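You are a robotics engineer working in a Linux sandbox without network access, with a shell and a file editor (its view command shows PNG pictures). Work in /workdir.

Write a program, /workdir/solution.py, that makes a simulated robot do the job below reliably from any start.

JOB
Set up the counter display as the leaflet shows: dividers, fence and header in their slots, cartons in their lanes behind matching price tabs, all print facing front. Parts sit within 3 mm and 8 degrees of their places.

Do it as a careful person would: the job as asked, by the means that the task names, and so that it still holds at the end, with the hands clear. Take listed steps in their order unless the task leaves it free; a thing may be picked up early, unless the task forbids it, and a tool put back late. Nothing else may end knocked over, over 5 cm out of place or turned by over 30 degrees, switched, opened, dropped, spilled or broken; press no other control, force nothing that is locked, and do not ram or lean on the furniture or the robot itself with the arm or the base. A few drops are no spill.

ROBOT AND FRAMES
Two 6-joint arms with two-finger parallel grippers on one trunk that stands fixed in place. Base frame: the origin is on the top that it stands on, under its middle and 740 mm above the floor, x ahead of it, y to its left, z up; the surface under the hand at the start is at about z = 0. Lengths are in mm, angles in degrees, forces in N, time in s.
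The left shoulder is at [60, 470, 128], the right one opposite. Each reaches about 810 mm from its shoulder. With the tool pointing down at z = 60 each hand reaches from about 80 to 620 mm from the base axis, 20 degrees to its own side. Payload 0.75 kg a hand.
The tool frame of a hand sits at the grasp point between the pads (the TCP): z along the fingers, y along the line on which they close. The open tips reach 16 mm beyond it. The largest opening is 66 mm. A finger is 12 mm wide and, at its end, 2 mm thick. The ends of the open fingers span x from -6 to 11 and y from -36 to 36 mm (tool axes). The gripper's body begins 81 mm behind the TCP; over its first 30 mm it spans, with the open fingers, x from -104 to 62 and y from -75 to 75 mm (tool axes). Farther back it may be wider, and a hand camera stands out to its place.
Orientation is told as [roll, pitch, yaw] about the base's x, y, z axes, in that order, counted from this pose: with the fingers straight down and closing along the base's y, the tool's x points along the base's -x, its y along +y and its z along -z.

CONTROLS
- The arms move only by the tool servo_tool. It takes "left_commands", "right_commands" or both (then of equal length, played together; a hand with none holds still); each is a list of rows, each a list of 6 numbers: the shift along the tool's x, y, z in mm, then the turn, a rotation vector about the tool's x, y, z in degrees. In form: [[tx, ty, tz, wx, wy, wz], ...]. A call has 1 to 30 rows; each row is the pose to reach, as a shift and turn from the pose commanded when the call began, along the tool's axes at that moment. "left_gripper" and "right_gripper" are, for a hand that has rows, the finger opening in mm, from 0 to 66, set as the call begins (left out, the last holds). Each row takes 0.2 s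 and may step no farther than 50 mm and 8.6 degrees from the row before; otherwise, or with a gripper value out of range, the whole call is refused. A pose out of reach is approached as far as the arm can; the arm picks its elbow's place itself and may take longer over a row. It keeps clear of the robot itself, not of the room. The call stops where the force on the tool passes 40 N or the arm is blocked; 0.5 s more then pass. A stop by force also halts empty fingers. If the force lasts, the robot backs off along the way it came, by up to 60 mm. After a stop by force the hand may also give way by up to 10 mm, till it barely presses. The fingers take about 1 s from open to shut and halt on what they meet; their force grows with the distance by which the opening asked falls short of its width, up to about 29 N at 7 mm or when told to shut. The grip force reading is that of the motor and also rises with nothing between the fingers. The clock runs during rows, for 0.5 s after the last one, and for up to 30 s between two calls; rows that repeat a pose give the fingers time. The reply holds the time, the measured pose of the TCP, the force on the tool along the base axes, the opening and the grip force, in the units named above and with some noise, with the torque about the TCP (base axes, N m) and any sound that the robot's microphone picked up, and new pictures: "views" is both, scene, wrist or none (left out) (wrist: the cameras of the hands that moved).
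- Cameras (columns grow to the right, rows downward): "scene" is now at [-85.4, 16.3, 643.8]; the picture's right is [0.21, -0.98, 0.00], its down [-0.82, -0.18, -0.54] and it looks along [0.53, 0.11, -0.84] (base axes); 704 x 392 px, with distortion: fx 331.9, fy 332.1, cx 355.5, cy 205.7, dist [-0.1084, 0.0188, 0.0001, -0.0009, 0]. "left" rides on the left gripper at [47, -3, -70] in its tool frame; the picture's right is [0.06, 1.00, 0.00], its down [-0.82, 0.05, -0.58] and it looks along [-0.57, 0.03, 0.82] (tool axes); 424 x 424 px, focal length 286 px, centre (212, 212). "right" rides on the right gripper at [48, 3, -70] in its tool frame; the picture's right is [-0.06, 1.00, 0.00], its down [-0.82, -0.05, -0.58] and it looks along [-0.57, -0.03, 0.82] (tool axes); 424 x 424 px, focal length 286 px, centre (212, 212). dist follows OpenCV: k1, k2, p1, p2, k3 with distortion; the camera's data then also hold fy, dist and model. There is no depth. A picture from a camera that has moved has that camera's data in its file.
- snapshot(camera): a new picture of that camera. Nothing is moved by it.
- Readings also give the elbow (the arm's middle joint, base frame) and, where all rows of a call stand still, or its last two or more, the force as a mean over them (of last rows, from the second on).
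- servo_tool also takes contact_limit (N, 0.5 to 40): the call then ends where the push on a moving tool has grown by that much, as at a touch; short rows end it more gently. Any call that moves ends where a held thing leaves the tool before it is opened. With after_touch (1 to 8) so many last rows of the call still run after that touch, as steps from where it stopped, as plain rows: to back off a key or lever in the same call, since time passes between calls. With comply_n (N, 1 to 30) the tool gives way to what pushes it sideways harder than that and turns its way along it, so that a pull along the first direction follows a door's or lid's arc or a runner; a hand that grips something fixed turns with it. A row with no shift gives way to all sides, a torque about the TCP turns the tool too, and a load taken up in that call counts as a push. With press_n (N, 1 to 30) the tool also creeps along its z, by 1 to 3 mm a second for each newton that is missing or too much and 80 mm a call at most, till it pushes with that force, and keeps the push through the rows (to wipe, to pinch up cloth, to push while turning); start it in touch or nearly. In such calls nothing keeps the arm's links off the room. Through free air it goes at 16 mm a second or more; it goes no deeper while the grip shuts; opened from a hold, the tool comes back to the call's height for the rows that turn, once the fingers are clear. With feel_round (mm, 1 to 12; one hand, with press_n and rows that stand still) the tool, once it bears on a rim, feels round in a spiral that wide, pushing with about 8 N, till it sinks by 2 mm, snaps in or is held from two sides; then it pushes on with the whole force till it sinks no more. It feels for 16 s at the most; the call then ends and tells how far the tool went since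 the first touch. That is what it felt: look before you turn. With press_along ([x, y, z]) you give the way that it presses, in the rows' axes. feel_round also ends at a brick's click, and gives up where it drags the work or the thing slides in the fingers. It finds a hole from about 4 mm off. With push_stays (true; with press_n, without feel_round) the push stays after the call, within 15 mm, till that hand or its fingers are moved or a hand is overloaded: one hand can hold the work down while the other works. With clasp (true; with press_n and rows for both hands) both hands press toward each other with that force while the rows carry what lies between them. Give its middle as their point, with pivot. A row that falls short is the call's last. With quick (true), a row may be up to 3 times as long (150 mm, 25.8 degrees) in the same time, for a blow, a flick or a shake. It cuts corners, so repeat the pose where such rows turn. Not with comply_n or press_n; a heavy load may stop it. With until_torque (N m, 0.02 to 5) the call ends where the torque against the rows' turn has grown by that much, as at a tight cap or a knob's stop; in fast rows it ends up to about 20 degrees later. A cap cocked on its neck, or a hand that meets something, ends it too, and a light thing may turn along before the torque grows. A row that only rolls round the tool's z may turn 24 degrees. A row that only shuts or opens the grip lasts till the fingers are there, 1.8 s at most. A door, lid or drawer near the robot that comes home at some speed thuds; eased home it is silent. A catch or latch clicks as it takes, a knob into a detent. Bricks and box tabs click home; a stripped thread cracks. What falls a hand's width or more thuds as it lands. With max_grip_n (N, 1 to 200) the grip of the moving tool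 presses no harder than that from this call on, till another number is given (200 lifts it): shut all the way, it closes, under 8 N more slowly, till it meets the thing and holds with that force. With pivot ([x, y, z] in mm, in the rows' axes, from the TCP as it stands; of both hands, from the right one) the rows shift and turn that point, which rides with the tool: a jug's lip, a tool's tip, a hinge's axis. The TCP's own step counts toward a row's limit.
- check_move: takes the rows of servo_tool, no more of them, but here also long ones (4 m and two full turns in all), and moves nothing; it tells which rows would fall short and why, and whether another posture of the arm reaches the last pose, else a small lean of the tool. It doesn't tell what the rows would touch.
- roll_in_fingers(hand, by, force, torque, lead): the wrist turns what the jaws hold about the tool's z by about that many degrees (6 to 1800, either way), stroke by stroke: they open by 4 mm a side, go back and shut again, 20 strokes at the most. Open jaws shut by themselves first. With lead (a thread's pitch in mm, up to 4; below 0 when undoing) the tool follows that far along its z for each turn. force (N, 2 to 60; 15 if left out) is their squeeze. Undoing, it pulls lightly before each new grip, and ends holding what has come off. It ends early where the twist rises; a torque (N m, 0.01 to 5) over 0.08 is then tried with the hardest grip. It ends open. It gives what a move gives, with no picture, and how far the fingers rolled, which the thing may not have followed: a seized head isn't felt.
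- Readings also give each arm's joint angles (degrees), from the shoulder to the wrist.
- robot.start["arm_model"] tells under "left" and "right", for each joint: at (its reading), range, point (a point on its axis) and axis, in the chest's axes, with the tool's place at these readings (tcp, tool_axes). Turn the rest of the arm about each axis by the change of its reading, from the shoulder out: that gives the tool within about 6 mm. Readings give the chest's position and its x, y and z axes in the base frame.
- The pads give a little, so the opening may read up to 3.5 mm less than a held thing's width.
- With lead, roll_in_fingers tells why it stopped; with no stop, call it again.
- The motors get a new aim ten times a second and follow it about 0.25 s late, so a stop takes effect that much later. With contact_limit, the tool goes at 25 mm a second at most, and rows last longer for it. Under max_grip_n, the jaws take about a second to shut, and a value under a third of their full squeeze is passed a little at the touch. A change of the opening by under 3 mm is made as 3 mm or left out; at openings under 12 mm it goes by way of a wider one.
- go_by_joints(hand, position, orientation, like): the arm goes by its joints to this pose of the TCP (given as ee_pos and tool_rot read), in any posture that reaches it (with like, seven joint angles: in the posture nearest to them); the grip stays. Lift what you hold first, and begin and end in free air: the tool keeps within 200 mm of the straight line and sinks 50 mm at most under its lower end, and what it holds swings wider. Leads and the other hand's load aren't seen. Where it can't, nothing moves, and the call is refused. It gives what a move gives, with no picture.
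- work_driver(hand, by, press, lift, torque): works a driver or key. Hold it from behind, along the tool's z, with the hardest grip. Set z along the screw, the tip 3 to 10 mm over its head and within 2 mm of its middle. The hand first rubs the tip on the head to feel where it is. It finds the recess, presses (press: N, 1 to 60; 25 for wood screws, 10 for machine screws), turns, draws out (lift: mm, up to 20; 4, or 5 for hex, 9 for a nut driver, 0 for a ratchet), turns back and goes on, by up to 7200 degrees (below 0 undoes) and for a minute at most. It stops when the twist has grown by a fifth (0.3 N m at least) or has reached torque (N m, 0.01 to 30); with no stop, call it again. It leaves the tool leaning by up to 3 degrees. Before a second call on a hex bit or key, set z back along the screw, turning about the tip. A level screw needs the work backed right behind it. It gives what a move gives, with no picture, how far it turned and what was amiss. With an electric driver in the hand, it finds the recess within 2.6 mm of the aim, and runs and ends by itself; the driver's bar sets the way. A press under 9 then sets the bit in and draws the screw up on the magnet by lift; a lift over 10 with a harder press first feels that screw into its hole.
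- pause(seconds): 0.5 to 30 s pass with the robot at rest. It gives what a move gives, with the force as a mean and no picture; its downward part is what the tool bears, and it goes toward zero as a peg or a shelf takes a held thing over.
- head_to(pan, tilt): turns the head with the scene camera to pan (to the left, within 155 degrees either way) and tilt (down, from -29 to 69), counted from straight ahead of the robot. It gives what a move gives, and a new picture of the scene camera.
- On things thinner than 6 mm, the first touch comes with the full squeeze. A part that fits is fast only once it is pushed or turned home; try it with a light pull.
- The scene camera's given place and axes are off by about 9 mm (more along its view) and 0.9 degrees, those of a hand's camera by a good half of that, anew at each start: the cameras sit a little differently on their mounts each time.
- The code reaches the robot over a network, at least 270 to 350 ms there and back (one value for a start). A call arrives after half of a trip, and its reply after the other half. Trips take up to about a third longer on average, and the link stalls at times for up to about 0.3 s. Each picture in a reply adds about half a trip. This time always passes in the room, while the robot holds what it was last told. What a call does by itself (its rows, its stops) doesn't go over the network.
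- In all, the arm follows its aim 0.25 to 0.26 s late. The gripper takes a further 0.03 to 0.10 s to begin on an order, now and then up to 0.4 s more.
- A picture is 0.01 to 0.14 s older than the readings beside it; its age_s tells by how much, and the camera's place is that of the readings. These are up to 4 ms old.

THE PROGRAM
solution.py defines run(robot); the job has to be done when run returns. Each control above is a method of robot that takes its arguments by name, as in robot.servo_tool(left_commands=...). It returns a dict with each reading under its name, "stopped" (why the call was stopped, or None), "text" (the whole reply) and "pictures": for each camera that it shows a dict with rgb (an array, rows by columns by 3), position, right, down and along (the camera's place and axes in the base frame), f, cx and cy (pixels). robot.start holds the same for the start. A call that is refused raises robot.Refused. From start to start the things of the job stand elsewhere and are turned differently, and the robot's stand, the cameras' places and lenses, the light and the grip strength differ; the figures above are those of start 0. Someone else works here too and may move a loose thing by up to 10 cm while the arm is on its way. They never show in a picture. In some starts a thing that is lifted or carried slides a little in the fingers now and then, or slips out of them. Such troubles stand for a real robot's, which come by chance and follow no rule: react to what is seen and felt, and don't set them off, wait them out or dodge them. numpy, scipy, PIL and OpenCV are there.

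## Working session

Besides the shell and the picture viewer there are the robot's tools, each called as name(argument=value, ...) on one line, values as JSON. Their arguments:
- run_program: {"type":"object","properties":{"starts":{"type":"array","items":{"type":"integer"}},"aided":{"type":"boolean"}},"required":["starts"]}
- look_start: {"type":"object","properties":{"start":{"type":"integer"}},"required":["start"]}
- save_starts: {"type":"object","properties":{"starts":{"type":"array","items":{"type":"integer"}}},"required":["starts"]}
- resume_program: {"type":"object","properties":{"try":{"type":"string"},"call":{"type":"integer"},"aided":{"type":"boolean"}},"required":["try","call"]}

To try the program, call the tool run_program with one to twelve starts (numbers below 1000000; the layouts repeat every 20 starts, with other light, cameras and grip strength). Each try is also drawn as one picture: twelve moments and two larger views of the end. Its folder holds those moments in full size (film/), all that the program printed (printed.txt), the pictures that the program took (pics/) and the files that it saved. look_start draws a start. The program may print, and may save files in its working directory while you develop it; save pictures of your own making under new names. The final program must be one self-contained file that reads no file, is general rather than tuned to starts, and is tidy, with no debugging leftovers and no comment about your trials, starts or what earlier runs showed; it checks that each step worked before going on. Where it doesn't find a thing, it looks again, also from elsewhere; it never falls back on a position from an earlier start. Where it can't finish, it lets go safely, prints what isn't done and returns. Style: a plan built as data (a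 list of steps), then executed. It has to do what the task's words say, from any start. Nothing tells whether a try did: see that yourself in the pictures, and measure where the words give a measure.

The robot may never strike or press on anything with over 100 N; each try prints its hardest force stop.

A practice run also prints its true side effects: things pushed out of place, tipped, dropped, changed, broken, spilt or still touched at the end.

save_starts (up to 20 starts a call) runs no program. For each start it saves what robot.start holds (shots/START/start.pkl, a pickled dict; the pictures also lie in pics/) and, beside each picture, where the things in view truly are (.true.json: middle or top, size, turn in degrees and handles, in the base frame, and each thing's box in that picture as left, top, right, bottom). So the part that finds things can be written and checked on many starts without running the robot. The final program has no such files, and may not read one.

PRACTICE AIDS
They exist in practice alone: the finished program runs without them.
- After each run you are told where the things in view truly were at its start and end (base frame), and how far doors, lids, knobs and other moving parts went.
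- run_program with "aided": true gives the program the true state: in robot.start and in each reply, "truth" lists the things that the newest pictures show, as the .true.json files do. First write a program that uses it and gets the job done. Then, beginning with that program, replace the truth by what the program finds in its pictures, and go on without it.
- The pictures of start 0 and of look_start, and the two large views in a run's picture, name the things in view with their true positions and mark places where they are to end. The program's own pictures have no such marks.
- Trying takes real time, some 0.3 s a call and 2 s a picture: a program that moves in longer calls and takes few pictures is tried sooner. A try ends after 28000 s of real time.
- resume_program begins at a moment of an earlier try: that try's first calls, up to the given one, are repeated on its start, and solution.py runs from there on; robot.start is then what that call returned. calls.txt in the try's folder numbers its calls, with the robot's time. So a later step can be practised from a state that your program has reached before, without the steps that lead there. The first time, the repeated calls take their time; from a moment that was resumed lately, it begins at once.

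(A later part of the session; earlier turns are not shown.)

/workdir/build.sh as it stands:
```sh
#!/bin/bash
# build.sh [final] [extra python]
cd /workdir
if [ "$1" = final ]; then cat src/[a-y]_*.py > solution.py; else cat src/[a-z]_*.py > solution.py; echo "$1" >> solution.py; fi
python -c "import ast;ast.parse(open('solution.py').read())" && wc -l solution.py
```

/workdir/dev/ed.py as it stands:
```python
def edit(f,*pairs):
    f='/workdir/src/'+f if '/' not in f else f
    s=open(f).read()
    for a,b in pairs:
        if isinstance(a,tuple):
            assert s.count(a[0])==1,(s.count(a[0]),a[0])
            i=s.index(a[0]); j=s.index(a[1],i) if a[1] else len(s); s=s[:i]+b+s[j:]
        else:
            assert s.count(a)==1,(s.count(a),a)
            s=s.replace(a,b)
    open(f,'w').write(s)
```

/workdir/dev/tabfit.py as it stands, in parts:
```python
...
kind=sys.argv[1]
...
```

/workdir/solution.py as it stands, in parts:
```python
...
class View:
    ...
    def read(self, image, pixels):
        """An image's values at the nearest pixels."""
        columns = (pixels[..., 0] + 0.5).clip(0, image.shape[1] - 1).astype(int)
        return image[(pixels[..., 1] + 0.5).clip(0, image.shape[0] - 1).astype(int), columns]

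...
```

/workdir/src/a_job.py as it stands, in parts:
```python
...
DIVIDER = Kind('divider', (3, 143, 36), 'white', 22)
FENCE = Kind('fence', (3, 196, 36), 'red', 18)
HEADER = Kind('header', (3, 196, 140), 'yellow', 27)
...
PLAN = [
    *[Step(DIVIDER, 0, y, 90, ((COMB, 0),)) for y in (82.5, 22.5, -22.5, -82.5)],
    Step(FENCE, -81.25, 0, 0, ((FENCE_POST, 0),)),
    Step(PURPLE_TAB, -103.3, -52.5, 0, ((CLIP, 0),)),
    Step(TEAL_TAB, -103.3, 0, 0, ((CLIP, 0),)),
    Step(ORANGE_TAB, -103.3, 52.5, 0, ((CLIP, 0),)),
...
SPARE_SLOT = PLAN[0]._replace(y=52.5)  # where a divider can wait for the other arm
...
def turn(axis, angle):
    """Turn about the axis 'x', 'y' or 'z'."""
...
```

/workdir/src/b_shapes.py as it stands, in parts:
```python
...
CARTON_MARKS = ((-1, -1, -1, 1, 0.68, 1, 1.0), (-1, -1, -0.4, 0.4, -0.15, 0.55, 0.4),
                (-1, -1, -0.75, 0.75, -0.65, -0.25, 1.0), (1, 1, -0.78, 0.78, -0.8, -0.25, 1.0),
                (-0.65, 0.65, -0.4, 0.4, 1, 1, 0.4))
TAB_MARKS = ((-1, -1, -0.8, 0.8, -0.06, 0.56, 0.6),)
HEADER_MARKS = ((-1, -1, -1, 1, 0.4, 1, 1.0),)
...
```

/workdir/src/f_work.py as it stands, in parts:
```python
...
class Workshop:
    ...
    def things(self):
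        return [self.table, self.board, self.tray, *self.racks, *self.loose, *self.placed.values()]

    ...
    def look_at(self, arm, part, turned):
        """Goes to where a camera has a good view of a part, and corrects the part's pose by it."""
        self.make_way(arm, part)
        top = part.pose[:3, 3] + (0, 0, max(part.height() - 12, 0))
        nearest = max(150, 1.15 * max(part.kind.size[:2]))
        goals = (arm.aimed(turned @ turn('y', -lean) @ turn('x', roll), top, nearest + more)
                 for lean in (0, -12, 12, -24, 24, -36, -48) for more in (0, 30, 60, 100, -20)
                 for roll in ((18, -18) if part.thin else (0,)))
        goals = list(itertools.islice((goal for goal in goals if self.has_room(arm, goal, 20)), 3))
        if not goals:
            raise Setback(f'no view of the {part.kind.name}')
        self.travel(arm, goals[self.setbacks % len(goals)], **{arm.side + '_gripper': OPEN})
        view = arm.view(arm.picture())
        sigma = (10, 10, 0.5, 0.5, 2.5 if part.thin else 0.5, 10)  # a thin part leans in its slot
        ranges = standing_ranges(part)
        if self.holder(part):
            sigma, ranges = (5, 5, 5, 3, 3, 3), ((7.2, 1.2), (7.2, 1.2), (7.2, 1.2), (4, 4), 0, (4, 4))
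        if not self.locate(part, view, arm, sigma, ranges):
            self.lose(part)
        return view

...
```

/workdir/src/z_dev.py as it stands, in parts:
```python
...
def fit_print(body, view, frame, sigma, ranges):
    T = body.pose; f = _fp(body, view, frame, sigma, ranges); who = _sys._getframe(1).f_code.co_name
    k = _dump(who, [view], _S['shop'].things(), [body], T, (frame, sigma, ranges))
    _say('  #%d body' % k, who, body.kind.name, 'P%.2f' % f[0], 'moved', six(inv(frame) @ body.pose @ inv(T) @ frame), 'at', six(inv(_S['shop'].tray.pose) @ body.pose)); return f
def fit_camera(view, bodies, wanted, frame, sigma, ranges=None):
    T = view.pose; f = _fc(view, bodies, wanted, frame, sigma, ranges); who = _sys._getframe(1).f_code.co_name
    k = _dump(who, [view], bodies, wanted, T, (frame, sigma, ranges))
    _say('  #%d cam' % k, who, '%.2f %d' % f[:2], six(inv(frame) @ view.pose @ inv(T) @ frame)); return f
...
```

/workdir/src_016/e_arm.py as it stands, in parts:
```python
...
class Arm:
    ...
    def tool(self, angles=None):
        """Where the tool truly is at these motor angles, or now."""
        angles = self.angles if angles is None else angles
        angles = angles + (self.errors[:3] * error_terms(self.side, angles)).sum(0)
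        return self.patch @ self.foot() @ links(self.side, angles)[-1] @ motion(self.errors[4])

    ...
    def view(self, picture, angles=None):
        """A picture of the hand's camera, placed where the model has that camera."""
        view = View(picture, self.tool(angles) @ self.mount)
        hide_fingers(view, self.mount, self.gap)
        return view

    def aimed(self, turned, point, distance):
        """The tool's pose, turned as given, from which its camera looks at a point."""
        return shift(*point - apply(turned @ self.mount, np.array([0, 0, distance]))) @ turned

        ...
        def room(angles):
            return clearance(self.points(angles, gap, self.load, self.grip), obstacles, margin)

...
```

```bash
cd /workdir/dev; python - <<'EOF'
from ed import edit
edit('f_work.py',
("""        goals = (arm.aimed(turned @ turn('y', -lean) @ turn('x', roll), top, nearest + more)
                 for lean in (0, -12, 12, -24, 24, -36, -48) for more in (0, 30, 60, 100, -20)
                 for roll in ((18, -18) if part.thin else (0,)))
""","""        goals = (arm.aimed(turn('z', yaw) @ turned @ turn('y', -lean) @ turn('x', roll), top, nearest + more)
                 for yaw in (0, 35, -35, 70, -70, 180) for lean in (0, -12, 12, -24, 24, -36, -48)
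                 for more in (0, 30, 60, 100, -20) for roll in ((18, -18) if part.thin else (0,)))
"""))
EOF
(timeout 570 python drynear.py 1 40 > /tmp/a.txt & timeout 570 python drynear.py 2 40 > /tmp/b.txt; wait); cat /tmp/a.txt /tmp/b.txt | grep -c ok;  cat /tmp/a.txt /tmp/b.txt | grep '!\|FAIL' | cut -c1-330
```

```text
80
L12 stra [130.  85.  48.] yaw 38 looks 5 | str r y-0 t-10 c9  ! no clear way for the right arm | str r y-0 t-10 c21  ! no clear way for the right arm | str r y-0 t-10 c33  ! no clear way for the right arm | str l y-0 t10 c33 [160.   0.] | str r y-0 t-0 c0  -> ok 8s
```

```bash
cd /workdir; ./build.sh final; awk 'length>120{print FILENAME":"FNR": "length}' src/[a-y]_*.py; python - <<'EOF'
import ast,re,collections
s=open('/workdir/solution.py').read(); t=ast.parse(s)
words=collections.Counter(re.findall(r'[A-Za-z_]\w*',s))
for n in ast.walk(t):
    if isinstance(n,(ast.FunctionDef,ast.ClassDef)) and words[n.name]<2: print('unused def',n.name)
    if isinstance(n,ast.Name) and isinstance(n.ctx,ast.Store) and words[n.id]<2: print('unused',n.id)
    if isinstance(n,ast.alias) and words[(n.asname or n.name).split('.')[0]]<2: print('unused import',n.name)
    if isinstance(n,ast.FunctionDef):
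        used={x.id for x in ast.walk(n) if isinstance(x,ast.Name) and isinstance(x.ctx,ast.Load)}
        for a in n.args.args:
            if a.arg not in used and a.arg!='self': print('unused arg',n.name,a.arg)
        for x in ast.walk(n):
            if isinstance(x,ast.Name) and isinstance(x.ctx,ast.Store) and x.id not in used and x.id!='_': print('unused local',n.name,x.id)
EOF
awk 'length>120' src/[a-y]_*.py
```

```text
1947 solution.py
src/b_shapes.py:85: 123
src/d_find.py:114: 121
src/f_work.py:96: 125
src/f_work.py:312: 121
src/f_work.py:387: 121
src/f_work.py:436: 123
src/f_work.py:466: 122
src/f_work.py:865: 121
unused def run
        self.marks = CARTON_MARKS if not self.thin else {DIVIDER: (), FENCE: (), HEADER: HEADER_MARKS}.get(kind, TAB_MARKS)
    mark, depths = ('green', (6, 30)) if part.kind is HEADER else ('white', (7, 17)) if part.thin else ('green', (3, 12))
    return [np.degrees(share * size * np.cross(foot, grip[axis, :3]) / (foot @ foot)) for axis, share in enumerate((1, 0.8))]
            fit = fit_camera(view, self.things(), [self.tray], view.pose @ inv(arm.mount), (20, 20, 20, 6, 6, 6), ranges)
            return [step for step in PLAN + [SPARE_SLOT] if step.kind.size == part.kind.size and step not in self.placed]
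        """A leg that pinches a fallen thin part, for the other hand or to lay it in the open; else one that makes room."""
            seen = fit_print(part, view, frame, sigma, [r and (r[0], 2.5 * r[1]) for r in ranges or (0,) * 6]).share > 0.4
        """Frees the hands; a carton, or a thin part that isn't held as it should be, is put aside to be taken afresh."""
```

```bash
cd /workdir/dev; python - <<'EOF'
from ed import edit
edit('b_shapes.py',
("""        self.marks = CARTON_MARKS if not self.thin else {DIVIDER: (), FENCE: (), HEADER: HEADER_MARKS}.get(kind, TAB_MARKS)
""","""        self.marks = {DIVIDER: (), FENCE: (), HEADER: HEADER_MARKS}.get(kind, TAB_MARKS if self.thin else CARTON_MARKS)
"""))
edit('d_find.py',
("""    mark, depths = ('green', (6, 30)) if part.kind is HEADER else ('white', (7, 17)) if part.thin else ('green', (3, 12))
""","""    mark, *depths = ('green', 6, 30) if part.kind is HEADER else ('white', 7, 17) if part.thin else ('green', 3, 12)
"""))
edit('f_work.py',
("""    return [np.degrees(share * size * np.cross(foot, grip[axis, :3]) / (foot @ foot)) for axis, share in enumerate((1, 0.8))]
""","""    return np.degrees(np.cross(foot, grip[:2, :3]) / (foot @ foot)) * [[size], [0.8 * size]]
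"""),
("""            fit = fit_camera(view, self.things(), [self.tray], view.pose @ inv(arm.mount), (20, 20, 20, 6, 6, 6), ranges)
""","""            fit = fit_camera(view, self.things(), [self.tray], arm.tool(angles), (20, 20, 20, 6, 6, 6), ranges)
"""),
("""            return [step for step in PLAN + [SPARE_SLOT] if step.kind.size == part.kind.size and step not in self.placed]
""","""            free = (step for step in PLAN + [SPARE_SLOT] if step not in self.placed)
            return [step for step in free if step.kind.size == part.kind.size]
"""),
('''"""A leg that pinches a fallen thin part, for the other hand or to lay it in the open; else one that makes room."""''',
 '''"""A leg that pinches a fallen thin part, for the other hand or to lay it in the open, or that makes room."""'''),
("""            seen = fit_print(part, view, frame, sigma, [r and (r[0], 2.5 * r[1]) for r in ranges or (0,) * 6]).share > 0.4
""","""            coarse = [r and (r[0], 2.5 * r[1]) for r in ranges or (0,) * 6]
            seen = fit_print(part, view, frame, sigma, coarse).share > 0.4
"""),
('''"""Frees the hands; a carton, or a thin part that isn't held as it should be, is put aside to be taken afresh."""''',
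 '''"""Frees the hands; a carton, or a thin part that has shifted in them, is put aside to be taken afresh."""'''),
)
EOF
cd /workdir; ./build.sh ""; awk 'length>120' src/[a-y]_*.py; cd dev; python dry.py 3 17 | cut -c1-700
```

```text
2043 solution.py

layout 3 | div r y90 t30 c9  | div r y-90 t-20 c6  | div r y-90 t-20 c6  | div r y-90 t-20 c7  | fen r y90 t-0 c12  | pur l y-90 t-20 c43  | tea l y-90 t-10 c26  | ora l y-90 t-0 c20  | tea l y-0 t-0 c40 [170.   0.] | tea r y-0 t-0 c10  | tea l y-0 t-0 c40 [170.   0.] | tea r y-0 t-0 c10  | tea l y-0 t-0 c40 [170.   0.] | tea r y-0 t-0 c10  | peg l y-0 t-20 c18  | peg l y-0 t-0 c10  | peg l y-0 t-10 c15  | str l y180 t38 c20  | str l y180 t38 c15  | hea r y90 t-30 c9 
  placed 17
  arm-arm 20 rows 4327 cpu 17

layout 17 | div r y90 t38 c28  | div r y-90 t-20 c9  | div r y-90 t-20 c6  | div r y-90 t-20 c6  | fen r y90 t-0 c11  | pur l y-90 t-10 c26  | tea l y-90 t-0 c20  | ora l y-90 t-0 c22  | tea l y180 t38 c29  | tea l y180 t30 c21  | tea l y180 t38 c26  | peg l y-0 t-0 c12  | peg l y-0 t-0 c10  | peg l y-0 t-0 c10  | str l y-0 t-20 c11  | str l y-0 t-10 c5  | hea r y90 t-38 c11 
  placed 17
  arm-arm 29 rows 3917 cpu 14
```

run_program(starts=[260,263,264,265,269,271,272,273,274,278,292,312])

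```text
start 260: the program ran to its end; ended at 1596 s after 720 calls; force stops 0; side effects: none; picture: runs/020_start260/film.png
truly, at the start (base frame, mm): lane divider middle [320.0, -165.0, 30.0], turned 0.0 degrees; lane divider middle [320.0, -220.0, 30.0], turned 0.0 degrees; lane divider middle [320.0, -275.0, 30.0], turned 0.0 degrees; lane divider middle [320.0, -330.0, 30.0], turned 0.0 degrees; front fence middle [195.0, -250.0, 30.0], turned -90.0 degrees; header panel middle [441.0, -280.0, 82.0], turned -90.0 degrees; orange price tab middle [190.0, 345.0, 28.0], turned -90.0 degrees; peg carton middle [262.0, 350.0, 41.0], turned -87.0 degrees; peg carton middle [262.0, 262.0, 41.0], turned -92.0 degrees; peg carton middle [262.0, 174.0, 41.0], turned -89.0 degrees; teal price tab middle [190.0, 260.0, 28.0], turned -90.0 degrees; straw carton middle [422.0, 350.0, 60.0], turned -92.0 degrees; straw carton middle [422.0, 262.0, 60.0], turned -89.0 degrees; purple price tab middle [190.0, 175.0, 28.0], turned -90.0 degrees; tea light carton middle [340.0, 350.0, 41.0], turned -89.0 degrees; tea light carton middle [340.0, 262.0, 41.0], turned -87.0 degrees
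truly, at the end (base frame, mm): lane divider middle [296.0, 88.0, 36.0], turned 0.0 degrees; lane divider middle [296.0, 28.0, 36.0], turned 0.0 degrees; lane divider middle [296.0, -17.0, 36.0], turned 0.0 degrees; lane divider middle [295.0, -77.0, 36.0], turned 0.0 degrees; front fence middle [214.0, 5.0, 36.0], turned -90.0 degrees; header panel middle [378.0, 6.0, 88.0], turned -90.0 degrees; orange price tab middle [192.0, 57.0, 34.0], turned -90.0 degrees; peg carton middle [294.0, 57.0, 47.0], turned -90.0 degrees; peg carton middle [254.0, 57.0, 47.0], turned -90.0 degrees; peg carton middle [336.0, 57.0, 47.0], turned -90.0 degrees; teal price tab middle [192.0, 5.0, 34.0], turned -90.0 degrees; straw carton middle [265.0, 6.0, 66.0], turned -89.0 degrees; straw carton middle [325.0, 7.0, 66.0], turned -90.0 degrees; purple price tab middle [192.0, -48.0, 34.0], turned -90.0 degrees; tea light carton middle [294.0, -47.0, 47.0], turned -90.0 degrees; tea light carton middle [254.0, -47.0, 47.0], turned -90.0 degrees
the purple tab slipped out of the fingers; trying again
cpu 126 real 1814

start 263: the program ran to its end; ended at 1518 s after 707 calls; force stops 0; side effects: none; picture: runs/020_start263/film.png
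truly, at the start (base frame, mm): lane divider middle [370.0, -215.0, 30.0], turned 0.0 degrees; lane divider middle [370.0, -270.0, 30.0], turned 0.0 degrees; lane divider middle [370.0, -325.0, 30.0], turned 0.0 degrees; lane divider middle [370.0, -380.0, 30.0], turned 0.0 degrees; front fence middle [245.0, -300.0, 30.0], turned -90.0 degrees; header panel middle [491.0, -330.0, 82.0], turned -90.0 degrees; orange price tab middle [240.0, 295.0, 28.0], turned -90.0 degrees; peg carton middle [312.0, 300.0, 41.0], turned -87.0 degrees; peg carton middle [312.0, 212.0, 41.0], turned -92.0 degrees; peg carton middle [292.0, 121.0, 41.0], turned 124.0 degrees; teal price tab middle [240.0, 210.0, 28.0], turned -90.0 degrees; straw carton middle [472.0, 300.0, 60.0], turned -92.0 degrees; straw carton middle [472.0, 212.0, 60.0], turned -89.0 degrees; purple price tab middle [240.0, 125.0, 28.0], turned -90.0 degrees; tea light carton middle [390.0, 300.0, 41.0], turned -89.0 degrees; tea light carton middle [390.0, 212.0, 41.0], turned -87.0 degrees
truly, at the end (base frame, mm): lane divider middle [343.0, 37.0, 36.0], turned 0.0 degrees; lane divider middle [344.0, -23.0, 36.0], turned 0.0 degrees; lane divider middle [344.0, -68.0, 36.0], turned 0.0 degrees; lane divider middle [344.0, -128.0, 36.0], turned 0.0 degrees; front fence middle [263.0, -45.0, 36.0], turned -90.0 degrees; header panel middle [424.0, -45.0, 88.0], turned -90.0 degrees; orange price tab middle [240.0, 7.0, 34.0], turned -90.0 degrees; peg carton middle [344.0, 8.0, 47.0], turned -90.0 degrees; peg carton middle [302.0, 8.0, 47.0], turned -90.0 degrees; peg carton middle [385.0, 7.0, 47.0], turned -90.0 degrees; teal price tab middle [241.0, -45.0, 34.0], turned -90.0 degrees; straw carton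 middle [313.0, -45.0, 66.0], turned -90.0 degrees; straw carton middle [375.0, -44.0, 66.0], turned -90.0 degrees; purple price tab middle [240.0, -97.0, 34.0], turned -90.0 degrees; tea light carton middle [342.0, -99.0, 47.0], turned -90.0 degrees; tea light carton middle [302.0, -98.0, 47.0], turned -91.0 degrees
cpu 134 real 1691

start 264: the program ran to its end; ended at 1514 s after 697 calls; force stops 0; side effects: none; picture: runs/020_start264/film.png
truly, at the start (base frame, mm): lane divider middle [370.0, -215.0, 30.0], turned 0.0 degrees; lane divider middle [370.0, -270.0, 30.0], turned 0.0 degrees; lane divider middle [370.0, -325.0, 30.0], turned 0.0 degrees; lane divider middle [370.0, -380.0, 30.0], turned 0.0 degrees; front fence middle [245.0, -300.0, 30.0], turned -90.0 degrees; header panel middle [494.0, -330.0, 82.0], turned -90.0 degrees; orange price tab middle [240.0, 295.0, 28.0], turned -90.0 degrees; peg carton middle [310.0, 309.0, 41.0], turned 87.0 degrees; peg carton middle [312.0, 212.0, 41.0], turned -92.0 degrees; peg carton middle [312.0, 124.0, 41.0], turned -89.0 degrees; teal price tab middle [240.0, 210.0, 28.0], turned -90.0 degrees; straw carton middle [472.0, 300.0, 60.0], turned -92.0 degrees; straw carton middle [472.0, 212.0, 60.0], turned -89.0 degrees; purple price tab middle [240.0, 125.0, 28.0], turned -90.0 degrees; tea light carton middle [390.0, 300.0, 41.0], turned -89.0 degrees; tea light carton middle [390.0, 212.0, 41.0], turned -87.0 degrees
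truly, at the end (base frame, mm): lane divider middle [345.0, 38.0, 36.0], turned 0.0 degrees; lane divider middle [345.0, -22.0, 36.0], turned 0.0 degrees; lane divider middle [345.0, -68.0, 36.0], turned 0.0 degrees; lane divider middle [346.0, -127.0, 36.0], turned 0.0 degrees; front fence middle [264.0, -45.0, 36.0], turned -90.0 degrees; header panel middle [427.0, -44.0, 88.0], turned -90.0 degrees; orange price tab middle [242.0, 8.0, 34.0], turned -90.0 degrees; peg carton middle [345.0, 9.0, 47.0], turned -90.0 degrees; peg carton middle [304.0, 9.0, 47.0], turned -90.0 degrees; peg carton middle [385.0, 8.0, 47.0], turned -90.0 degrees; teal price tab middle [242.0, -44.0, 34.0], turned -90.0 degrees; straw carton middle [314.0, -45.0, 66.0], turned -90.0 degrees; straw carton middle [376.0, -46.0, 66.0], turned -90.0 degrees; purple price tab middle [241.0, -98.0, 34.0], turned -90.0 degrees; tea light carton middle [345.0, -98.0, 47.0], turned -90.0 degrees; tea light carton middle [304.0, -97.0, 47.0], turned -90.0 degrees
the straw carton is off its place; trying again
the straw carton is not where it was; trying again
cpu 136 real 1583

start 265: the program ran to its end; ended at 1707 s after 763 calls; force stops 0; side effects: none; picture: runs/020_start265/film.png
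truly, at the start (base frame, mm): lane divider middle [370.0, -215.0, 30.0], turned 0.0 degrees; lane divider middle [370.0, -270.0, 30.0], turned 0.0 degrees; lane divider middle [370.0, -325.0, 30.0], turned 0.0 degrees; lane divider middle [370.0, -380.0, 30.0], turned 0.0 degrees; front fence middle [245.0, -300.0, 30.0], turned -90.0 degrees; header panel middle [491.0, -330.0, 82.0], turned -90.0 degrees; orange price tab middle [240.0, 295.0, 28.0], turned -90.0 degrees; peg carton middle [312.0, 300.0, 41.0], turned -87.0 degrees; peg carton middle [312.0, 212.0, 41.0], turned -92.0 degrees; peg carton middle [301.0, 126.0, 41.0], turned 29.0 degrees; teal price tab middle [240.0, 210.0, 28.0], turned -90.0 degrees; straw carton middle [472.0, 300.0, 60.0], turned -92.0 degrees; straw carton middle [472.0, 212.0, 60.0], turned -89.0 degrees; purple price tab middle [240.0, 125.0, 28.0], turned -90.0 degrees; tea light carton middle [390.0, 300.0, 41.0], turned -89.0 degrees; tea light carton middle [390.0, 212.0, 41.0], turned -87.0 degrees
truly, at the end (base frame, mm): lane divider middle [344.0, 37.0, 36.0], turned 0.0 degrees; lane divider middle [344.0, -23.0, 36.0], turned 0.0 degrees; lane divider middle [344.0, -67.0, 36.0], turned 0.0 degrees; front fence middle [263.0, -45.0, 36.0], turned -90.0 degrees; header panel middle [427.0, -45.0, 88.0], turned -90.0 degrees; orange price tab middle [241.0, 7.0, 34.0], turned -90.0 degrees; peg carton middle [344.0, 8.0, 47.0], turned -90.0 degrees; peg carton middle [303.0, 8.0, 47.0], turned -90.0 degrees; peg carton middle [385.0, 8.0, 47.0], turned -90.0 degrees; teal price tab middle [241.0, -45.0, 34.0], turned -90.0 degrees; straw carton middle [314.0, -44.0, 66.0], turned -90.0 degrees; straw carton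 middle [375.0, -46.0, 66.0], turned -90.0 degrees; purple price tab middle [241.0, -98.0, 34.0], turned -90.0 degrees; tea light carton middle [342.0, -98.0, 47.0], turned -90.0 degrees; tea light carton middle [302.0, -98.0, 47.0], turned -90.0 degrees; tea light carton middle [384.0, -98.0, 47.0], turned -90.0 degrees
the peg carton slipped out of the fingers; trying again
the header is off its place; trying again
cpu 142 real 1906

start 269: the program ran to its end; ended at 1482 s after 676 calls; force stops 0; side effects: none; picture: runs/020_start269/film.png
truly, at the start (base frame, mm): lane divider middle [320.0, -165.0, 30.0], turned 0.0 degrees; lane divider middle [320.0, -220.0, 30.0], turned 0.0 degrees; lane divider middle [320.0, -275.0, 30.0], turned 0.0 degrees; lane divider middle [320.0, -330.0, 30.0], turned 0.0 degrees; front fence middle [195.0, -250.0, 30.0], turned -90.0 degrees; header panel middle [441.0, -280.0, 82.0], turned -90.0 degrees; orange price tab middle [190.0, 345.0, 28.0], turned -90.0 degrees; peg carton middle [262.0, 350.0, 41.0], turned -87.0 degrees; peg carton middle [262.0, 262.0, 41.0], turned -92.0 degrees; peg carton middle [262.0, 174.0, 41.0], turned -89.0 degrees; teal price tab middle [190.0, 260.0, 28.0], turned -90.0 degrees; straw carton middle [422.0, 350.0, 60.0], turned -92.0 degrees; straw carton middle [422.0, 262.0, 60.0], turned -89.0 degrees; purple price tab middle [190.0, 175.0, 28.0], turned -90.0 degrees; tea light carton middle [340.0, 350.0, 41.0], turned -89.0 degrees; tea light carton middle [345.0, 254.0, 41.0], turned -73.0 degrees
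truly, at the end (base frame, mm): lane divider middle [294.0, 88.0, 36.0], turned 0.0 degrees; lane divider middle [294.0, 28.0, 36.0], turned 0.0 degrees; lane divider middle [294.0, -19.0, 36.0], turned 0.0 degrees; lane divider middle [294.0, -78.0, 36.0], turned 0.0 degrees; front fence middle [213.0, 5.0, 36.0], turned -90.0 degrees; header panel middle [377.0, 5.0, 88.0], turned -90.0 degrees; orange price tab middle [191.0, 57.0, 34.0], turned -90.0 degrees; peg carton middle [294.0, 57.0, 47.0], turned -90.0 degrees; peg carton middle [253.0, 57.0, 47.0], turned -90.0 degrees; peg carton middle [334.0, 57.0, 47.0], turned -90.0 degrees; teal price tab middle [191.0, 5.0, 34.0], turned -90.0 degrees; straw carton middle [264.0, 4.0, 66.0], turned -90.0 degrees; straw carton middle [325.0, 4.0, 66.0], turned -90.0 degrees; purple price tab middle [190.0, -48.0, 34.0], turned -90.0 degrees; tea light carton middle [294.0, -48.0, 47.0], turned -90.0 degrees; tea light carton middle [253.0, -48.0, 47.0], turned -90.0 degrees
the peg carton slipped out of the fingers; trying again
cpu 133 real 1644

start 271: the program ran to its end; ended at 1478 s after 702 calls; force stops 0; side effects: none; picture: runs/020_start271/film.png
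truly, at the start (base frame, mm): lane divider middle [370.0, -215.0, 30.0], turned 0.0 degrees; lane divider middle [370.0, -270.0, 30.0], turned 0.0 degrees; lane divider middle [370.0, -325.0, 30.0], turned 0.0 degrees; lane divider middle [370.0, -380.0, 30.0], turned 0.0 degrees; front fence middle [245.0, -300.0, 30.0], turned -90.0 degrees; header panel middle [494.0, -330.0, 82.0], turned -90.0 degrees; orange price tab middle [240.0, 295.0, 28.0], turned -90.0 degrees; peg carton middle [305.0, 311.0, 41.0], turned 7.0 degrees; peg carton middle [312.0, 212.0, 41.0], turned -92.0 degrees; peg carton middle [312.0, 124.0, 41.0], turned -89.0 degrees; teal price tab middle [240.0, 210.0, 28.0], turned -90.0 degrees; straw carton middle [472.0, 300.0, 60.0], turned -92.0 degrees; straw carton middle [472.0, 212.0, 60.0], turned -89.0 degrees; purple price tab middle [240.0, 125.0, 28.0], turned -90.0 degrees; tea light carton middle [390.0, 300.0, 41.0], turned -89.0 degrees; tea light carton middle [390.0, 212.0, 41.0], turned -87.0 degrees
truly, at the end (base frame, mm): lane divider middle [345.0, 38.0, 36.0], turned 0.0 degrees; lane divider middle [345.0, -22.0, 36.0], turned 0.0 degrees; lane divider middle [345.0, -67.0, 36.0], turned 0.0 degrees; lane divider middle [345.0, -128.0, 36.0], turned 0.0 degrees; front fence middle [264.0, -45.0, 36.0], turned -90.0 degrees; header panel middle [428.0, -44.0, 88.0], turned -90.0 degrees; orange price tab middle [242.0, 7.0, 34.0], turned -90.0 degrees; peg carton middle [345.0, 8.0, 47.0], turned -90.0 degrees; peg carton middle [304.0, 8.0, 47.0], turned -90.0 degrees; peg carton middle [384.0, 7.0, 47.0], turned -90.0 degrees; teal price tab middle [242.0, -45.0, 34.0], turned -90.0 degrees; straw carton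 middle [315.0, -44.0, 66.0], turned -90.0 degrees; straw carton middle [376.0, -45.0, 66.0], turned -90.0 degrees; purple price tab middle [242.0, -97.0, 34.0], turned -90.0 degrees; tea light carton middle [346.0, -97.0, 47.0], turned -90.0 degrees; tea light carton middle [304.0, -97.0, 47.0], turned -90.0 degrees
the tea light carton is not where it was; trying again
cpu 130 real 1597

start 272: the program ran to its end; ended at 1632 s after 756 calls; force stops 0; side effects: none; picture: runs/020_start272/film.png
truly, at the start (base frame, mm): lane divider middle [370.0, -265.0, 30.0], turned 0.0 degrees; lane divider middle [370.0, -320.0, 30.0], turned 0.0 degrees; lane divider middle [370.0, -375.0, 30.0], turned 0.0 degrees; lane divider middle [370.0, -430.0, 30.0], turned 0.0 degrees; front fence middle [245.0, -350.0, 30.0], turned -90.0 degrees; header panel middle [493.0, -380.0, 82.0], turned -90.0 degrees; orange price tab middle [240.0, 245.0, 28.0], turned -90.0 degrees; peg carton middle [318.0, 259.0, 41.0], turned 95.0 degrees; peg carton middle [307.0, 176.0, 41.0], turned 10.0 degrees; peg carton middle [312.0, 74.0, 41.0], turned -89.0 degrees; teal price tab middle [240.0, 160.0, 28.0], turned -90.0 degrees; straw carton middle [472.0, 250.0, 60.0], turned -92.0 degrees; straw carton middle [472.0, 162.0, 60.0], turned -89.0 degrees; purple price tab middle [240.0, 75.0, 28.0], turned -90.0 degrees; tea light carton middle [390.0, 250.0, 41.0], turned -89.0 degrees; tea light carton middle [390.0, 162.0, 41.0], turned -87.0 degrees
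truly, at the end (base frame, mm): lane divider middle [345.0, -12.0, 36.0], turned 0.0 degrees; lane divider middle [346.0, -72.0, 36.0], turned 0.0 degrees; lane divider middle [346.0, -118.0, 36.0], turned 0.0 degrees; lane divider middle [346.0, -177.0, 36.0], turned 0.0 degrees; front fence middle [264.0, -95.0, 36.0], turned -90.0 degrees; header panel middle [428.0, -95.0, 88.0], turned -90.0 degrees; orange price tab middle [242.0, -42.0, 34.0], turned -90.0 degrees; peg carton middle [345.0, -41.0, 47.0], turned -90.0 degrees; peg carton middle [304.0, -42.0, 47.0], turned -90.0 degrees; peg carton middle [385.0, -42.0, 47.0], turned -90.0 degrees; teal price tab middle [243.0, -95.0, 34.0], turned -90.0 degrees; straw carton middle [315.0, -95.0, 66.0], turned -89.0 degrees; straw carton middle [377.0, -95.0, 66.0], turned -90.0 degrees; purple price tab middle [242.0, -148.0, 34.0], turned -90.0 degrees; tea light carton middle [345.0, -147.0, 47.0], turned -90.0 degrees; tea light carton middle [304.0, -148.0, 47.0], turned -90.0 degrees
the fence did not go all the way down; trying again
the header is off its place; trying again
the header is not where it was; trying again
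cpu 143 real 1809

start 273: the program ran to its end; ended at 1289 s after 617 calls; force stops 0; side effects: none; picture: runs/020_start273/film.png
truly, at the start (base frame, mm): lane divider middle [370.0, -165.0, 30.0], turned 0.0 degrees; lane divider middle [370.0, -220.0, 30.0], turned 0.0 degrees; lane divider middle [370.0, -275.0, 30.0], turned 0.0 degrees; lane divider middle [370.0, -330.0, 30.0], turned 0.0 degrees; front fence middle [245.0, -250.0, 30.0], turned -90.0 degrees; header panel middle [494.0, -280.0, 82.0], turned -90.0 degrees; orange price tab middle [240.0, 345.0, 28.0], turned -90.0 degrees; peg carton middle [312.0, 350.0, 41.0], turned -87.0 degrees; peg carton middle [312.0, 262.0, 41.0], turned -92.0 degrees; peg carton middle [312.0, 174.0, 41.0], turned -89.0 degrees; teal price tab middle [240.0, 260.0, 28.0], turned -90.0 degrees; straw carton middle [472.0, 350.0, 60.0], turned -92.0 degrees; straw carton middle [472.0, 262.0, 60.0], turned -89.0 degrees; purple price tab middle [240.0, 175.0, 28.0], turned -90.0 degrees; tea light carton middle [382.0, 365.0, 41.0], turned 93.0 degrees; tea light carton middle [390.0, 262.0, 41.0], turned -87.0 degrees
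truly, at the end (base frame, mm): lane divider middle [345.0, 87.0, 36.0], turned 0.0 degrees; lane divider middle [345.0, 28.0, 36.0], turned 0.0 degrees; lane divider middle [345.0, -18.0, 36.0], turned 0.0 degrees; lane divider middle [345.0, -77.0, 36.0], turned 0.0 degrees; front fence middle [264.0, 4.0, 36.0], turned -90.0 degrees; header panel middle [426.0, 5.0, 88.0], turned -90.0 degrees; orange price tab middle [242.0, 57.0, 34.0], turned -90.0 degrees; peg carton middle [345.0, 58.0, 47.0], turned -90.0 degrees; peg carton middle [304.0, 57.0, 47.0], turned -90.0 degrees; peg carton middle [385.0, 57.0, 47.0], turned -90.0 degrees; teal price tab middle [242.0, 4.0, 34.0], turned -90.0 degrees; straw carton middle [316.0, 3.0, 66.0], turned -90.0 degrees; straw carton middle [376.0, 5.0, 66.0], turned -90.0 degrees; purple price tab middle [242.0, -48.0, 34.0], turned -90.0 degrees; tea light carton middle [345.0, -48.0, 47.0], turned -90.0 degrees; tea light carton middle [303.0, -49.0, 47.0], turned -90.0 degrees
cpu 113 real 1400

start 274: the program ran to its end; ended at 1631 s after 729 calls; force stops 0; side effects: none; picture: runs/020_start274/film.png
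truly, at the start (base frame, mm): lane divider middle [370.0, -215.0, 30.0], turned 0.0 degrees; lane divider middle [370.0, -270.0, 30.0], turned 0.0 degrees; lane divider middle [370.0, -325.0, 30.0], turned 0.0 degrees; lane divider middle [370.0, -380.0, 30.0], turned 0.0 degrees; front fence middle [245.0, -300.0, 30.0], turned -90.0 degrees; header panel middle [491.0, -330.0, 82.0], turned -90.0 degrees; orange price tab middle [240.0, 295.0, 28.0], turned -90.0 degrees; peg carton middle [312.0, 300.0, 41.0], turned -87.0 degrees; peg carton middle [312.0, 212.0, 41.0], turned -92.0 degrees; peg carton middle [293.0, 113.0, 41.0], turned -161.0 degrees; teal price tab middle [240.0, 210.0, 28.0], turned -90.0 degrees; straw carton middle [472.0, 300.0, 60.0], turned -92.0 degrees; straw carton middle [472.0, 212.0, 60.0], turned -89.0 degrees; purple price tab middle [240.0, 125.0, 28.0], turned -90.0 degrees; tea light carton middle [390.0, 300.0, 41.0], turned -89.0 degrees; tea light carton middle [390.0, 212.0, 41.0], turned -87.0 degrees
truly, at the end (base frame, mm): lane divider middle [345.0, 38.0, 36.0], turned 0.0 degrees; lane divider middle [346.0, -22.0, 36.0], turned 0.0 degrees; lane divider middle [346.0, -67.0, 36.0], turned 0.0 degrees; front fence middle [264.0, -45.0, 36.0], turned -90.0 degrees; header panel middle [428.0, -44.0, 88.0], turned -90.0 degrees; orange price tab middle [242.0, 7.0, 34.0], turned -90.0 degrees; peg carton middle [345.0, 8.0, 47.0], turned -90.0 degrees; peg carton middle [385.0, 7.0, 47.0], turned -90.0 degrees; peg carton middle [304.0, 9.0, 47.0], turned -90.0 degrees; teal price tab middle [242.0, -44.0, 34.0], turned -90.0 degrees; straw carton middle [315.0, -43.0, 66.0], turned -90.0 degrees; straw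 carton middle [375.0, -43.0, 66.0], turned -90.0 degrees; purple price tab middle [242.0, -97.0, 34.0], turned -90.0 degrees; tea light carton middle [345.0, -97.0, 47.0], turned -90.0 degrees; tea light carton middle [385.0, -98.0, 47.0], turned -90.0 degrees; tea light carton middle [304.0, -98.0, 47.0], turned -90.0 degrees
the tea light carton is not where it was; trying again
the tea light carton is off its place; trying again
cpu 145 real 1747

start 278: the program ran to its end; ended at 1491 s after 677 calls; force stops 0; side effects: none; picture: runs/020_start278/film.png
truly, at the start (base frame, mm): lane divider middle [370.0, -215.0, 30.0], turned 0.0 degrees; lane divider middle [370.0, -270.0, 30.0], turned 0.0 degrees; lane divider middle [370.0, -325.0, 30.0], turned 0.0 degrees; lane divider middle [370.0, -380.0, 30.0], turned 0.0 degrees; front fence middle [245.0, -300.0, 30.0], turned -90.0 degrees; header panel middle [493.0, -330.0, 82.0], turned -90.0 degrees; orange price tab middle [240.0, 295.0, 28.0], turned -90.0 degrees; peg carton middle [307.0, 289.0, 41.0], turned -170.0 degrees; peg carton middle [312.0, 212.0, 41.0], turned -92.0 degrees; peg carton middle [312.0, 124.0, 41.0], turned -89.0 degrees; teal price tab middle [240.0, 210.0, 28.0], turned -90.0 degrees; straw carton middle [472.0, 300.0, 60.0], turned -92.0 degrees; straw carton middle [472.0, 212.0, 60.0], turned -89.0 degrees; purple price tab middle [240.0, 125.0, 28.0], turned -90.0 degrees; tea light carton middle [390.0, 300.0, 41.0], turned -89.0 degrees; tea light carton middle [390.0, 212.0, 41.0], turned -87.0 degrees
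truly, at the end (base frame, mm): lane divider middle [345.0, 38.0, 36.0], turned 0.0 degrees; lane divider middle [346.0, -22.0, 36.0], turned 0.0 degrees; lane divider middle [346.0, -67.0, 36.0], turned 0.0 degrees; lane divider middle [345.0, -128.0, 36.0], turned 0.0 degrees; front fence middle [264.0, -44.0, 36.0], turned -90.0 degrees; header panel middle [427.0, -45.0, 88.0], turned -90.0 degrees; orange price tab middle [242.0, 7.0, 34.0], turned -90.0 degrees; peg carton middle [344.0, 8.0, 47.0], turned -90.0 degrees; peg carton middle [304.0, 8.0, 47.0], turned -90.0 degrees; peg carton middle [386.0, 8.0, 47.0], turned -90.0 degrees; teal price tab middle [241.0, -45.0, 34.0], turned -90.0 degrees; straw carton middle [314.0, -44.0, 66.0], turned -89.0 degrees; straw carton middle [375.0, -46.0, 66.0], turned -90.0 degrees; purple price tab middle [242.0, -98.0, 34.0], turned -90.0 degrees; tea light carton middle [345.0, -97.0, 47.0], turned -90.0 degrees; tea light carton middle [304.0, -98.0, 47.0], turned -90.0 degrees
cpu 122 real 1596

start 292: the program ran to its end; ended at 1914 s after 846 calls; force stops 0; side effects: none; picture: runs/020_start292/film.png
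truly, at the start (base frame, mm): lane divider middle [370.0, -265.0, 30.0], turned 0.0 degrees; lane divider middle [370.0, -320.0, 30.0], turned 0.0 degrees; lane divider middle [370.0, -375.0, 30.0], turned 0.0 degrees; lane divider middle [370.0, -430.0, 30.0], turned 0.0 degrees; front fence middle [245.0, -350.0, 30.0], turned -90.0 degrees; header panel middle [494.0, -380.0, 82.0], turned -90.0 degrees; orange price tab middle [240.0, 245.0, 28.0], turned -90.0 degrees; peg carton middle [318.0, 259.0, 41.0], turned 95.0 degrees; peg carton middle [307.0, 176.0, 41.0], turned 10.0 degrees; peg carton middle [312.0, 74.0, 41.0], turned -89.0 degrees; teal price tab middle [240.0, 160.0, 28.0], turned -90.0 degrees; straw carton middle [472.0, 250.0, 60.0], turned -92.0 degrees; straw carton middle [472.0, 162.0, 60.0], turned -89.0 degrees; purple price tab middle [240.0, 75.0, 28.0], turned -90.0 degrees; tea light carton middle [390.0, 250.0, 41.0], turned -89.0 degrees; tea light carton middle [390.0, 162.0, 41.0], turned -87.0 degrees
truly, at the end (base frame, mm): lane divider middle [345.0, -12.0, 36.0], turned 0.0 degrees; lane divider middle [346.0, -72.0, 36.0], turned 0.0 degrees; lane divider middle [346.0, -117.0, 36.0], turned 0.0 degrees; lane divider middle [346.0, -177.0, 36.0], turned 0.0 degrees; front fence middle [264.0, -95.0, 36.0], turned -90.0 degrees; header panel middle [428.0, -94.0, 88.0], turned -90.0 degrees; orange price tab middle [242.0, -42.0, 34.0], turned -90.0 degrees; peg carton middle [345.0, -42.0, 47.0], turned -90.0 degrees; peg carton middle [304.0, -42.0, 47.0], turned -90.0 degrees; peg carton middle [386.0, -42.0, 47.0], turned -90.0 degrees; teal price tab middle [242.0, -94.0, 34.0], turned -90.0 degrees; straw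 carton middle [314.0, -95.0, 66.0], turned -90.0 degrees; straw carton middle [375.0, -95.0, 66.0], turned -90.0 degrees; purple price tab middle [242.0, -146.0, 39.0], turned -91.0 degrees; tea light carton middle [345.0, -147.0, 47.0], turned -90.0 degrees; tea light carton middle [304.0, -148.0, 47.0], turned -90.0 degrees
the purple tab did not go all the way down; trying again
the purple tab did not go all the way down; trying again
the purple tab could not be made out in its place; trying again
the purple tab is not where it was; trying again
the purple tab is not where it was; trying again
cpu 163 real 2084

start 312: the program ran to its end; ended at 1706 s after 787 calls; force stops 0; side effects: none; picture: runs/020_start312/film.png
truly, at the start (base frame, mm): lane divider middle [370.0, -265.0, 30.0], turned 0.0 degrees; lane divider middle [370.0, -320.0, 30.0], turned 0.0 degrees; lane divider middle [370.0, -375.0, 30.0], turned 0.0 degrees; lane divider middle [370.0, -430.0, 30.0], turned 0.0 degrees; front fence middle [245.0, -350.0, 30.0], turned -90.0 degrees; header panel middle [494.0, -380.0, 82.0], turned -90.0 degrees; orange price tab middle [240.0, 245.0, 28.0], turned -90.0 degrees; peg carton middle [318.0, 259.0, 41.0], turned 95.0 degrees; peg carton middle [307.0, 176.0, 41.0], turned 10.0 degrees; peg carton middle [312.0, 74.0, 41.0], turned -89.0 degrees; teal price tab middle [240.0, 160.0, 28.0], turned -90.0 degrees; straw carton middle [472.0, 250.0, 60.0], turned -92.0 degrees; straw carton middle [472.0, 162.0, 60.0], turned -89.0 degrees; purple price tab middle [240.0, 75.0, 28.0], turned -90.0 degrees; tea light carton middle [390.0, 250.0, 41.0], turned -89.0 degrees; tea light carton middle [390.0, 162.0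, 41.0], turned -87.0 degrees
truly, at the end (base frame, mm): lane divider middle [345.0, -12.0, 36.0], turned 0.0 degrees; lane divider middle [346.0, -71.0, 36.0], turned 0.0 degrees; lane divider middle [346.0, -117.0, 36.0], turned 0.0 degrees; lane divider middle [346.0, -177.0, 36.0], turned 0.0 degrees; front fence middle [264.0, -94.0, 36.0], turned -90.0 degrees; header panel middle [426.0, -95.0, 88.0], turned -90.0 degrees; orange price tab middle [242.0, -42.0, 34.0], turned -90.0 degrees; peg carton middle [345.0, -42.0, 47.0], turned -90.0 degrees; peg carton middle [304.0, -42.0, 47.0], turned -90.0 degrees; peg carton middle [386.0, -41.0, 47.0], turned -90.0 degrees; teal price tab middle [242.0, -94.0, 34.0], turned -90.0 degrees; straw carton middle [314.0, -95.0, 66.0], turned -90.0 degrees; straw carton middle [376.0, -95.0, 66.0], turned -90.0 degrees; purple price tab middle [242.0, -147.0, 34.0], turned -90.0 degrees; tea light carton middle [345.0, -147.0, 47.0], turned -90.0 degrees; tea light carton middle [304.0, -148.0, 47.0], turned -90.0 degrees
the fence did not go all the way down; trying again
the fence did not go all the way down; trying again
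the fence did not go all the way down; trying again
the tea light carton is not where it was; trying again
cpu 156 real 1944
```

```bash
cd /workdir/dev; ./tr 20.292 160 | awk '/PLACED 4/{f=1} f; /PLACED 5/{exit}' | grep -v ' cam \| tray '
```

```text
[184 408s] PLACED 4 fence [1.1 -0.3 -0.2 0.2 -2.3 0.2]
[187 420s] LEG purple tab ('right', 'final', 26, 'yaw 90 tilt -10') cpu 47
[189 428s] #127 body locate purple tab 0.8 47 moved [-0.9 2.0 -0.0 -0.0 -0.3 -0.1] at [-105.5 170.7 10.3 -0.0 -0.3 -0.1]
[189 428s] print side 1.0
[189 428s] LEG purple tab ('right', 'final', 27, 'yaw 90 tilt -10') cpu 47
[191 434s] #128 body locate purple tab 0.9 31 moved [0.1 0.5 -0.0 -0.0 0.1 -0.4] at [-105.3 171.2 10.3 -0.0 -0.1 -0.5]
[193 437s] #129 body locate purple tab 0.5 41 moved [-0.6 -0.9 -0.1 -0.0 -0.0 0.9] at [-106.0 170.3 10.2 -0.0 -0.2 0.4]
[196 442s] settle right [0.7 -0.4 0.8 -0.2 0.1 0.0]
[198 448s] glide right [0.0 -0.1 -6.1 -0.3 0.0 0.1] F [0.4 -0.6 -2.8]
[198 448s] PICKED purple tab right 2.0 False
[203 458s] #132 body fit_thin purple tab 0.7 36 moved [-4.0 -0.3 0.6 0.0 0.9 0.1] at [-103.9 -48.7 36.4 -0.5 -0.4 -0.2]
[204 461s] settle right [0.6 0.1 1.3 0. -0.1 -0.1]
[206 475s] feel right [1.9 1.1 3.1 0.7 -0.3 0.0] F [0.3 0.4 12.6]
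[208 475s] #135 body fit_thin purple tab 0.7 30 moved [-2.1 -0.2 0.2 0.0 0.3 -0.0] at [-100.8 -50.0 24.5 0.4 -0.3 0.0]
[209 478s] glide right [2.0 3.9 9.6 1.3 -0.7 0.1] F [-2.1 -3.9 24.7]
[211 478s] #139 body fit_thin purple tab 0.7 29 moved [-0.6 -0.1 1.0 0.0 0.2 -0.0] at [-100.7 -48.3 22.9 1.1 -0.8 0.2]
[211 478s] SETBACK the purple tab did not go all the way down
[221 510s] #143 body fit_thin purple tab 0.7 31 moved [0.3 0.1 -1.0 0.0 0.3 -0.0] at [-102.8 -55.6 35.5 -0.6 -0.1 0.0]
[222 512s] settle right [-0.2 -0.5 -0.6 -0.5 0.0 -0.0]
[224 526s] feel right [1.0 2.2 2.8 0.7 -0.1 -0.6] F [-0.7 -1. 13.9]
[226 526s] #146 body fit_thin purple tab 0.6 27 moved [-1.1 -0.1 1.1 0.0 0.7 0.0] at [-101.8 -49.7 22.7 -0.0 -0.0 -0.6]
[227 529s] glide right [1.1 4.6 7.7 1.0 -0.5 -0.2] F [-3.6 -3.9 19.4]
[229 529s] #150 body fit_thin purple tab 0.7 28 moved [0.1 -0.0 0.0 0.0 0.3 -0.1] at [-101.7 -48.7 22.2 0.8 -0.3 -0.1]
[229 529s] SETBACK the purple tab did not go all the way down
[239 560s] #154 body fit_thin purple tab 0.7 32 moved [-0.3 0.1 -0.3 0.0 0.8 -0.0] at [-103.2 -53.8 36.4 -1.3 -0.2 0.0]
[240 563s] settle right [-0.0 0.5 -0.6 -0.2 -0.1 -0.0]
[242 576s] feel right [1.7 0.8 1.5 0.5 -0.0 -0.2] F [-0.2 0.9 10.6]
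[244 576s] #157 body fit_thin purple tab 0.6 23 moved [-0.3 0.0 -0.2 0.0 0.8 0.0] at [-101.2 -51.9 22.7 -0.3 0.0 -0.3]
[245 580s] glide right [1.8 3.4 6.8 0.7 -0.3 -0.3] F [-2.2 -3.3 16.2]
[247 580s] #161 body fit_thin purple tab 0.7 27 moved [-1.0 -0.1 1.2 0.0 0.7 0.0] at [-101.4 -48.7 20.4 0.1 -0.2 -0.4]
[249 585s] glide right [-0.8 -1.1 -0.5 0.1 0.0 -0.0] F [0.3 1.4 -2.]
[251 585s] #165 body fit_thin purple tab 0.1 12 moved [0.4 2.1 0.6 -0.1 3.0 -0.8] at [-102.8 -50.3 16.6 -0.1 3.0 -0.8]
[251 585s] #166 body fit_thin purple tab 0.1 21 moved [-0.9 -0.6 15.2 -1.9 3.1 3.4] at [-104.2 -53.1 31.2 -1.9 3.1 3.4]
[251 585s] SETBACK the purple tab could not be made out in its place
[254 592s] glide right [-1.6 -1.4 -0.3 -0. 0.1 0.1] F [-0.3 0.6 -2.3]
[273 655s] #168 body inspect purple tab 0.2 39 moved [-14.0 3.0 -3.1 -2.6 2.5 -11.6] at [-117.3 -49.4 12.8 -2.6 2.5 -11.6]
[273 655s] #169 fallen purple tab 0.0 6 [257.9 -141.9 4.] [[0.69, 0.33, 0.6], [0.7, -0.11, -0.7], [-0.16, 0.94, -0.3]]
[273 655s] #170 body inspect purple tab 0.1 4 moved [0.1 0.2 -0. -0.0 0.0 0.1] at [-95.9 -52.2 -13.6 -97.6 -47.8 -22.4]
[273 655s] FORGET purple tab [258.1 -141.9 3.9] lose
[273 655s] SETBACK the purple tab is not where it was
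[301 744s] #172 body inspect purple tab 0.2 43 moved [-7.5 4.8 -1.7 -4.6 1.1 -22.3] at [-117.4 -48.0 14.2 -4.6 1.1 -22.2]
[301 744s] #173 fallen purple tab 0.0 6 [159.0 -237.1 -28.7] [[0.96, -0.23, -0.1], [-0.13, 0.07, -0.9], [0.24, 0.97, 0.0]]
[301 744s] #174 body inspect purple tab 0.0 0 moved [-0. 0. 0. 0. -0. -0.] at [-195.0 -147.4 -46.3 -86.4 16.6 -4.7]
[301 744s] FORGET purple tab [159.0 -237.1 -28.7] lose
[301 744s] SETBACK the purple tab is not where it was
[329 831s] #176 body inspect purple tab 0.2 41 moved [-8.3 5.2 -4.3 -2.5 2.7 -1.4] at [-117.3 -49.4 11.6 -2.2 3. -11.4]
[329 831s] #177 fallen purple tab 0.7 6 [245.2 -144.3 39.0] [[0.84, -0.02, 0.5], [-0.25, -0.89, 0.3], [0.47, -0.45, -0.7]]
[329 831s] #178 body inspect purple tab 0.4 108 moved [-0.5 -0.3 1.2 -0.8 -1.4 -0.8] at [-108.7 -54.8 20.0 147.7 -10.9 40.5]
[329 831s] faces [[0.86, -0.01, 0.5], [0.25, 0.89, -0.3], [-0.45, 0.46, 0.7]]
[329 831s] INSPECTED purple tab [245.3 -144.6 37.6] [[0.86, -0.01, 0.5], [0.25, 0.89, -0.3], [-0.45, 0.46, 0.7]]
[329 831s] LEG purple tab ('right', 'final', 11, 'yaw 90 tilt -0') cpu 73
[331 840s] #179 body locate purple tab 0.6 23 moved [-0.2 1.1 0.0 -0.0 -2.5 1.0] at [-108.7 -53.8 19.4 -27.2 -32.2 -6.5]
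[333 842s] #180 body locate purple tab 0.6 44 moved [0.4 -0.2 -0.0 0.0 0.0 -0.7] at [-108.4 -54.0 19.8 -27.0 -32.4 -7.2]
[336 847s] settle right [-0.1 0.1 -1.1 -0.5 -0.1 -0.0]
[338 853s] glide right [0.3 -0.5 -2.4 -0.1 -0.1 -0.0] F [-0.2 -0.5 -2.5]
[338 853s] PICKED purple tab right 2.0 False
[343 862s] #183 body fit_thin purple tab 0.6 28 moved [-1.3 -0.1 1.1 0.0 -0.2 -0.0] at [-103.1 -51.5 35.6 0.4 -0.1 0.2]
[344 865s] settle right [-0.2 0.4 -0.2 0.0 0. 0.0]
[346 878s] feel right [0.6 0.1 3.7 0.3 -0.1 -0.] F [-2.8 -1.1 13.]
[348 878s] #186 body fit_thin purple tab 0.5 22 moved [-0.4 -0.1 0.4 0.0 -0.0 -0.0] at [-102.3 -52.8 24.4 0.4 0.0 0.1]
[348 878s] #187 body fit_thin purple tab 0.5 20 moved [-0.5 -0.1 0.5 0.0 -0.0 -0.0] at [-102.3 -52.7 24.3 0.4 0.0 0.0]
[349 882s] glide right [0.5 3.4 6.7 0.8 -0.4 0.3] F [0.2 1.1 14.5]
[351 882s] #191 body fit_thin purple tab 0.4 18 moved [-0.9 -0.0 0.5 0.0 2.0 -0.1] at [-102.6 -49.4 20.6 -1.0 -0.3 0.3]
[351 882s] #192 body fit_thin purple tab 0.4 21 moved [-2. -0.0 0.3 0.0 6.0 -0.1] at [-102.6 -49.6 21.0 -5.1 -0.4 0.4]
[353 887s] glide right [-0.3 -1.0 -1.2 0.0 0.0 -0.1] F [0.8 0.4 -2.2]
[355 887s] #195 body fit_thin purple tab 0.6 49 moved [-0.9 0.3 0.2 0.3 -0.1 1.0] at [-104.2 -52.1 16.2 0.3 -0.1 1.0]
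[355 887s] PLACED 5 purple tab [-0.9 0.3 0.2 0.3 -0.1 1.0]
```

```bash
cd /workdir/dev; python hit.py 20.292:132,135,139,161,165,186,191,195 c=4 s=4 crop=400 step=5
```

```text
(no output)
```

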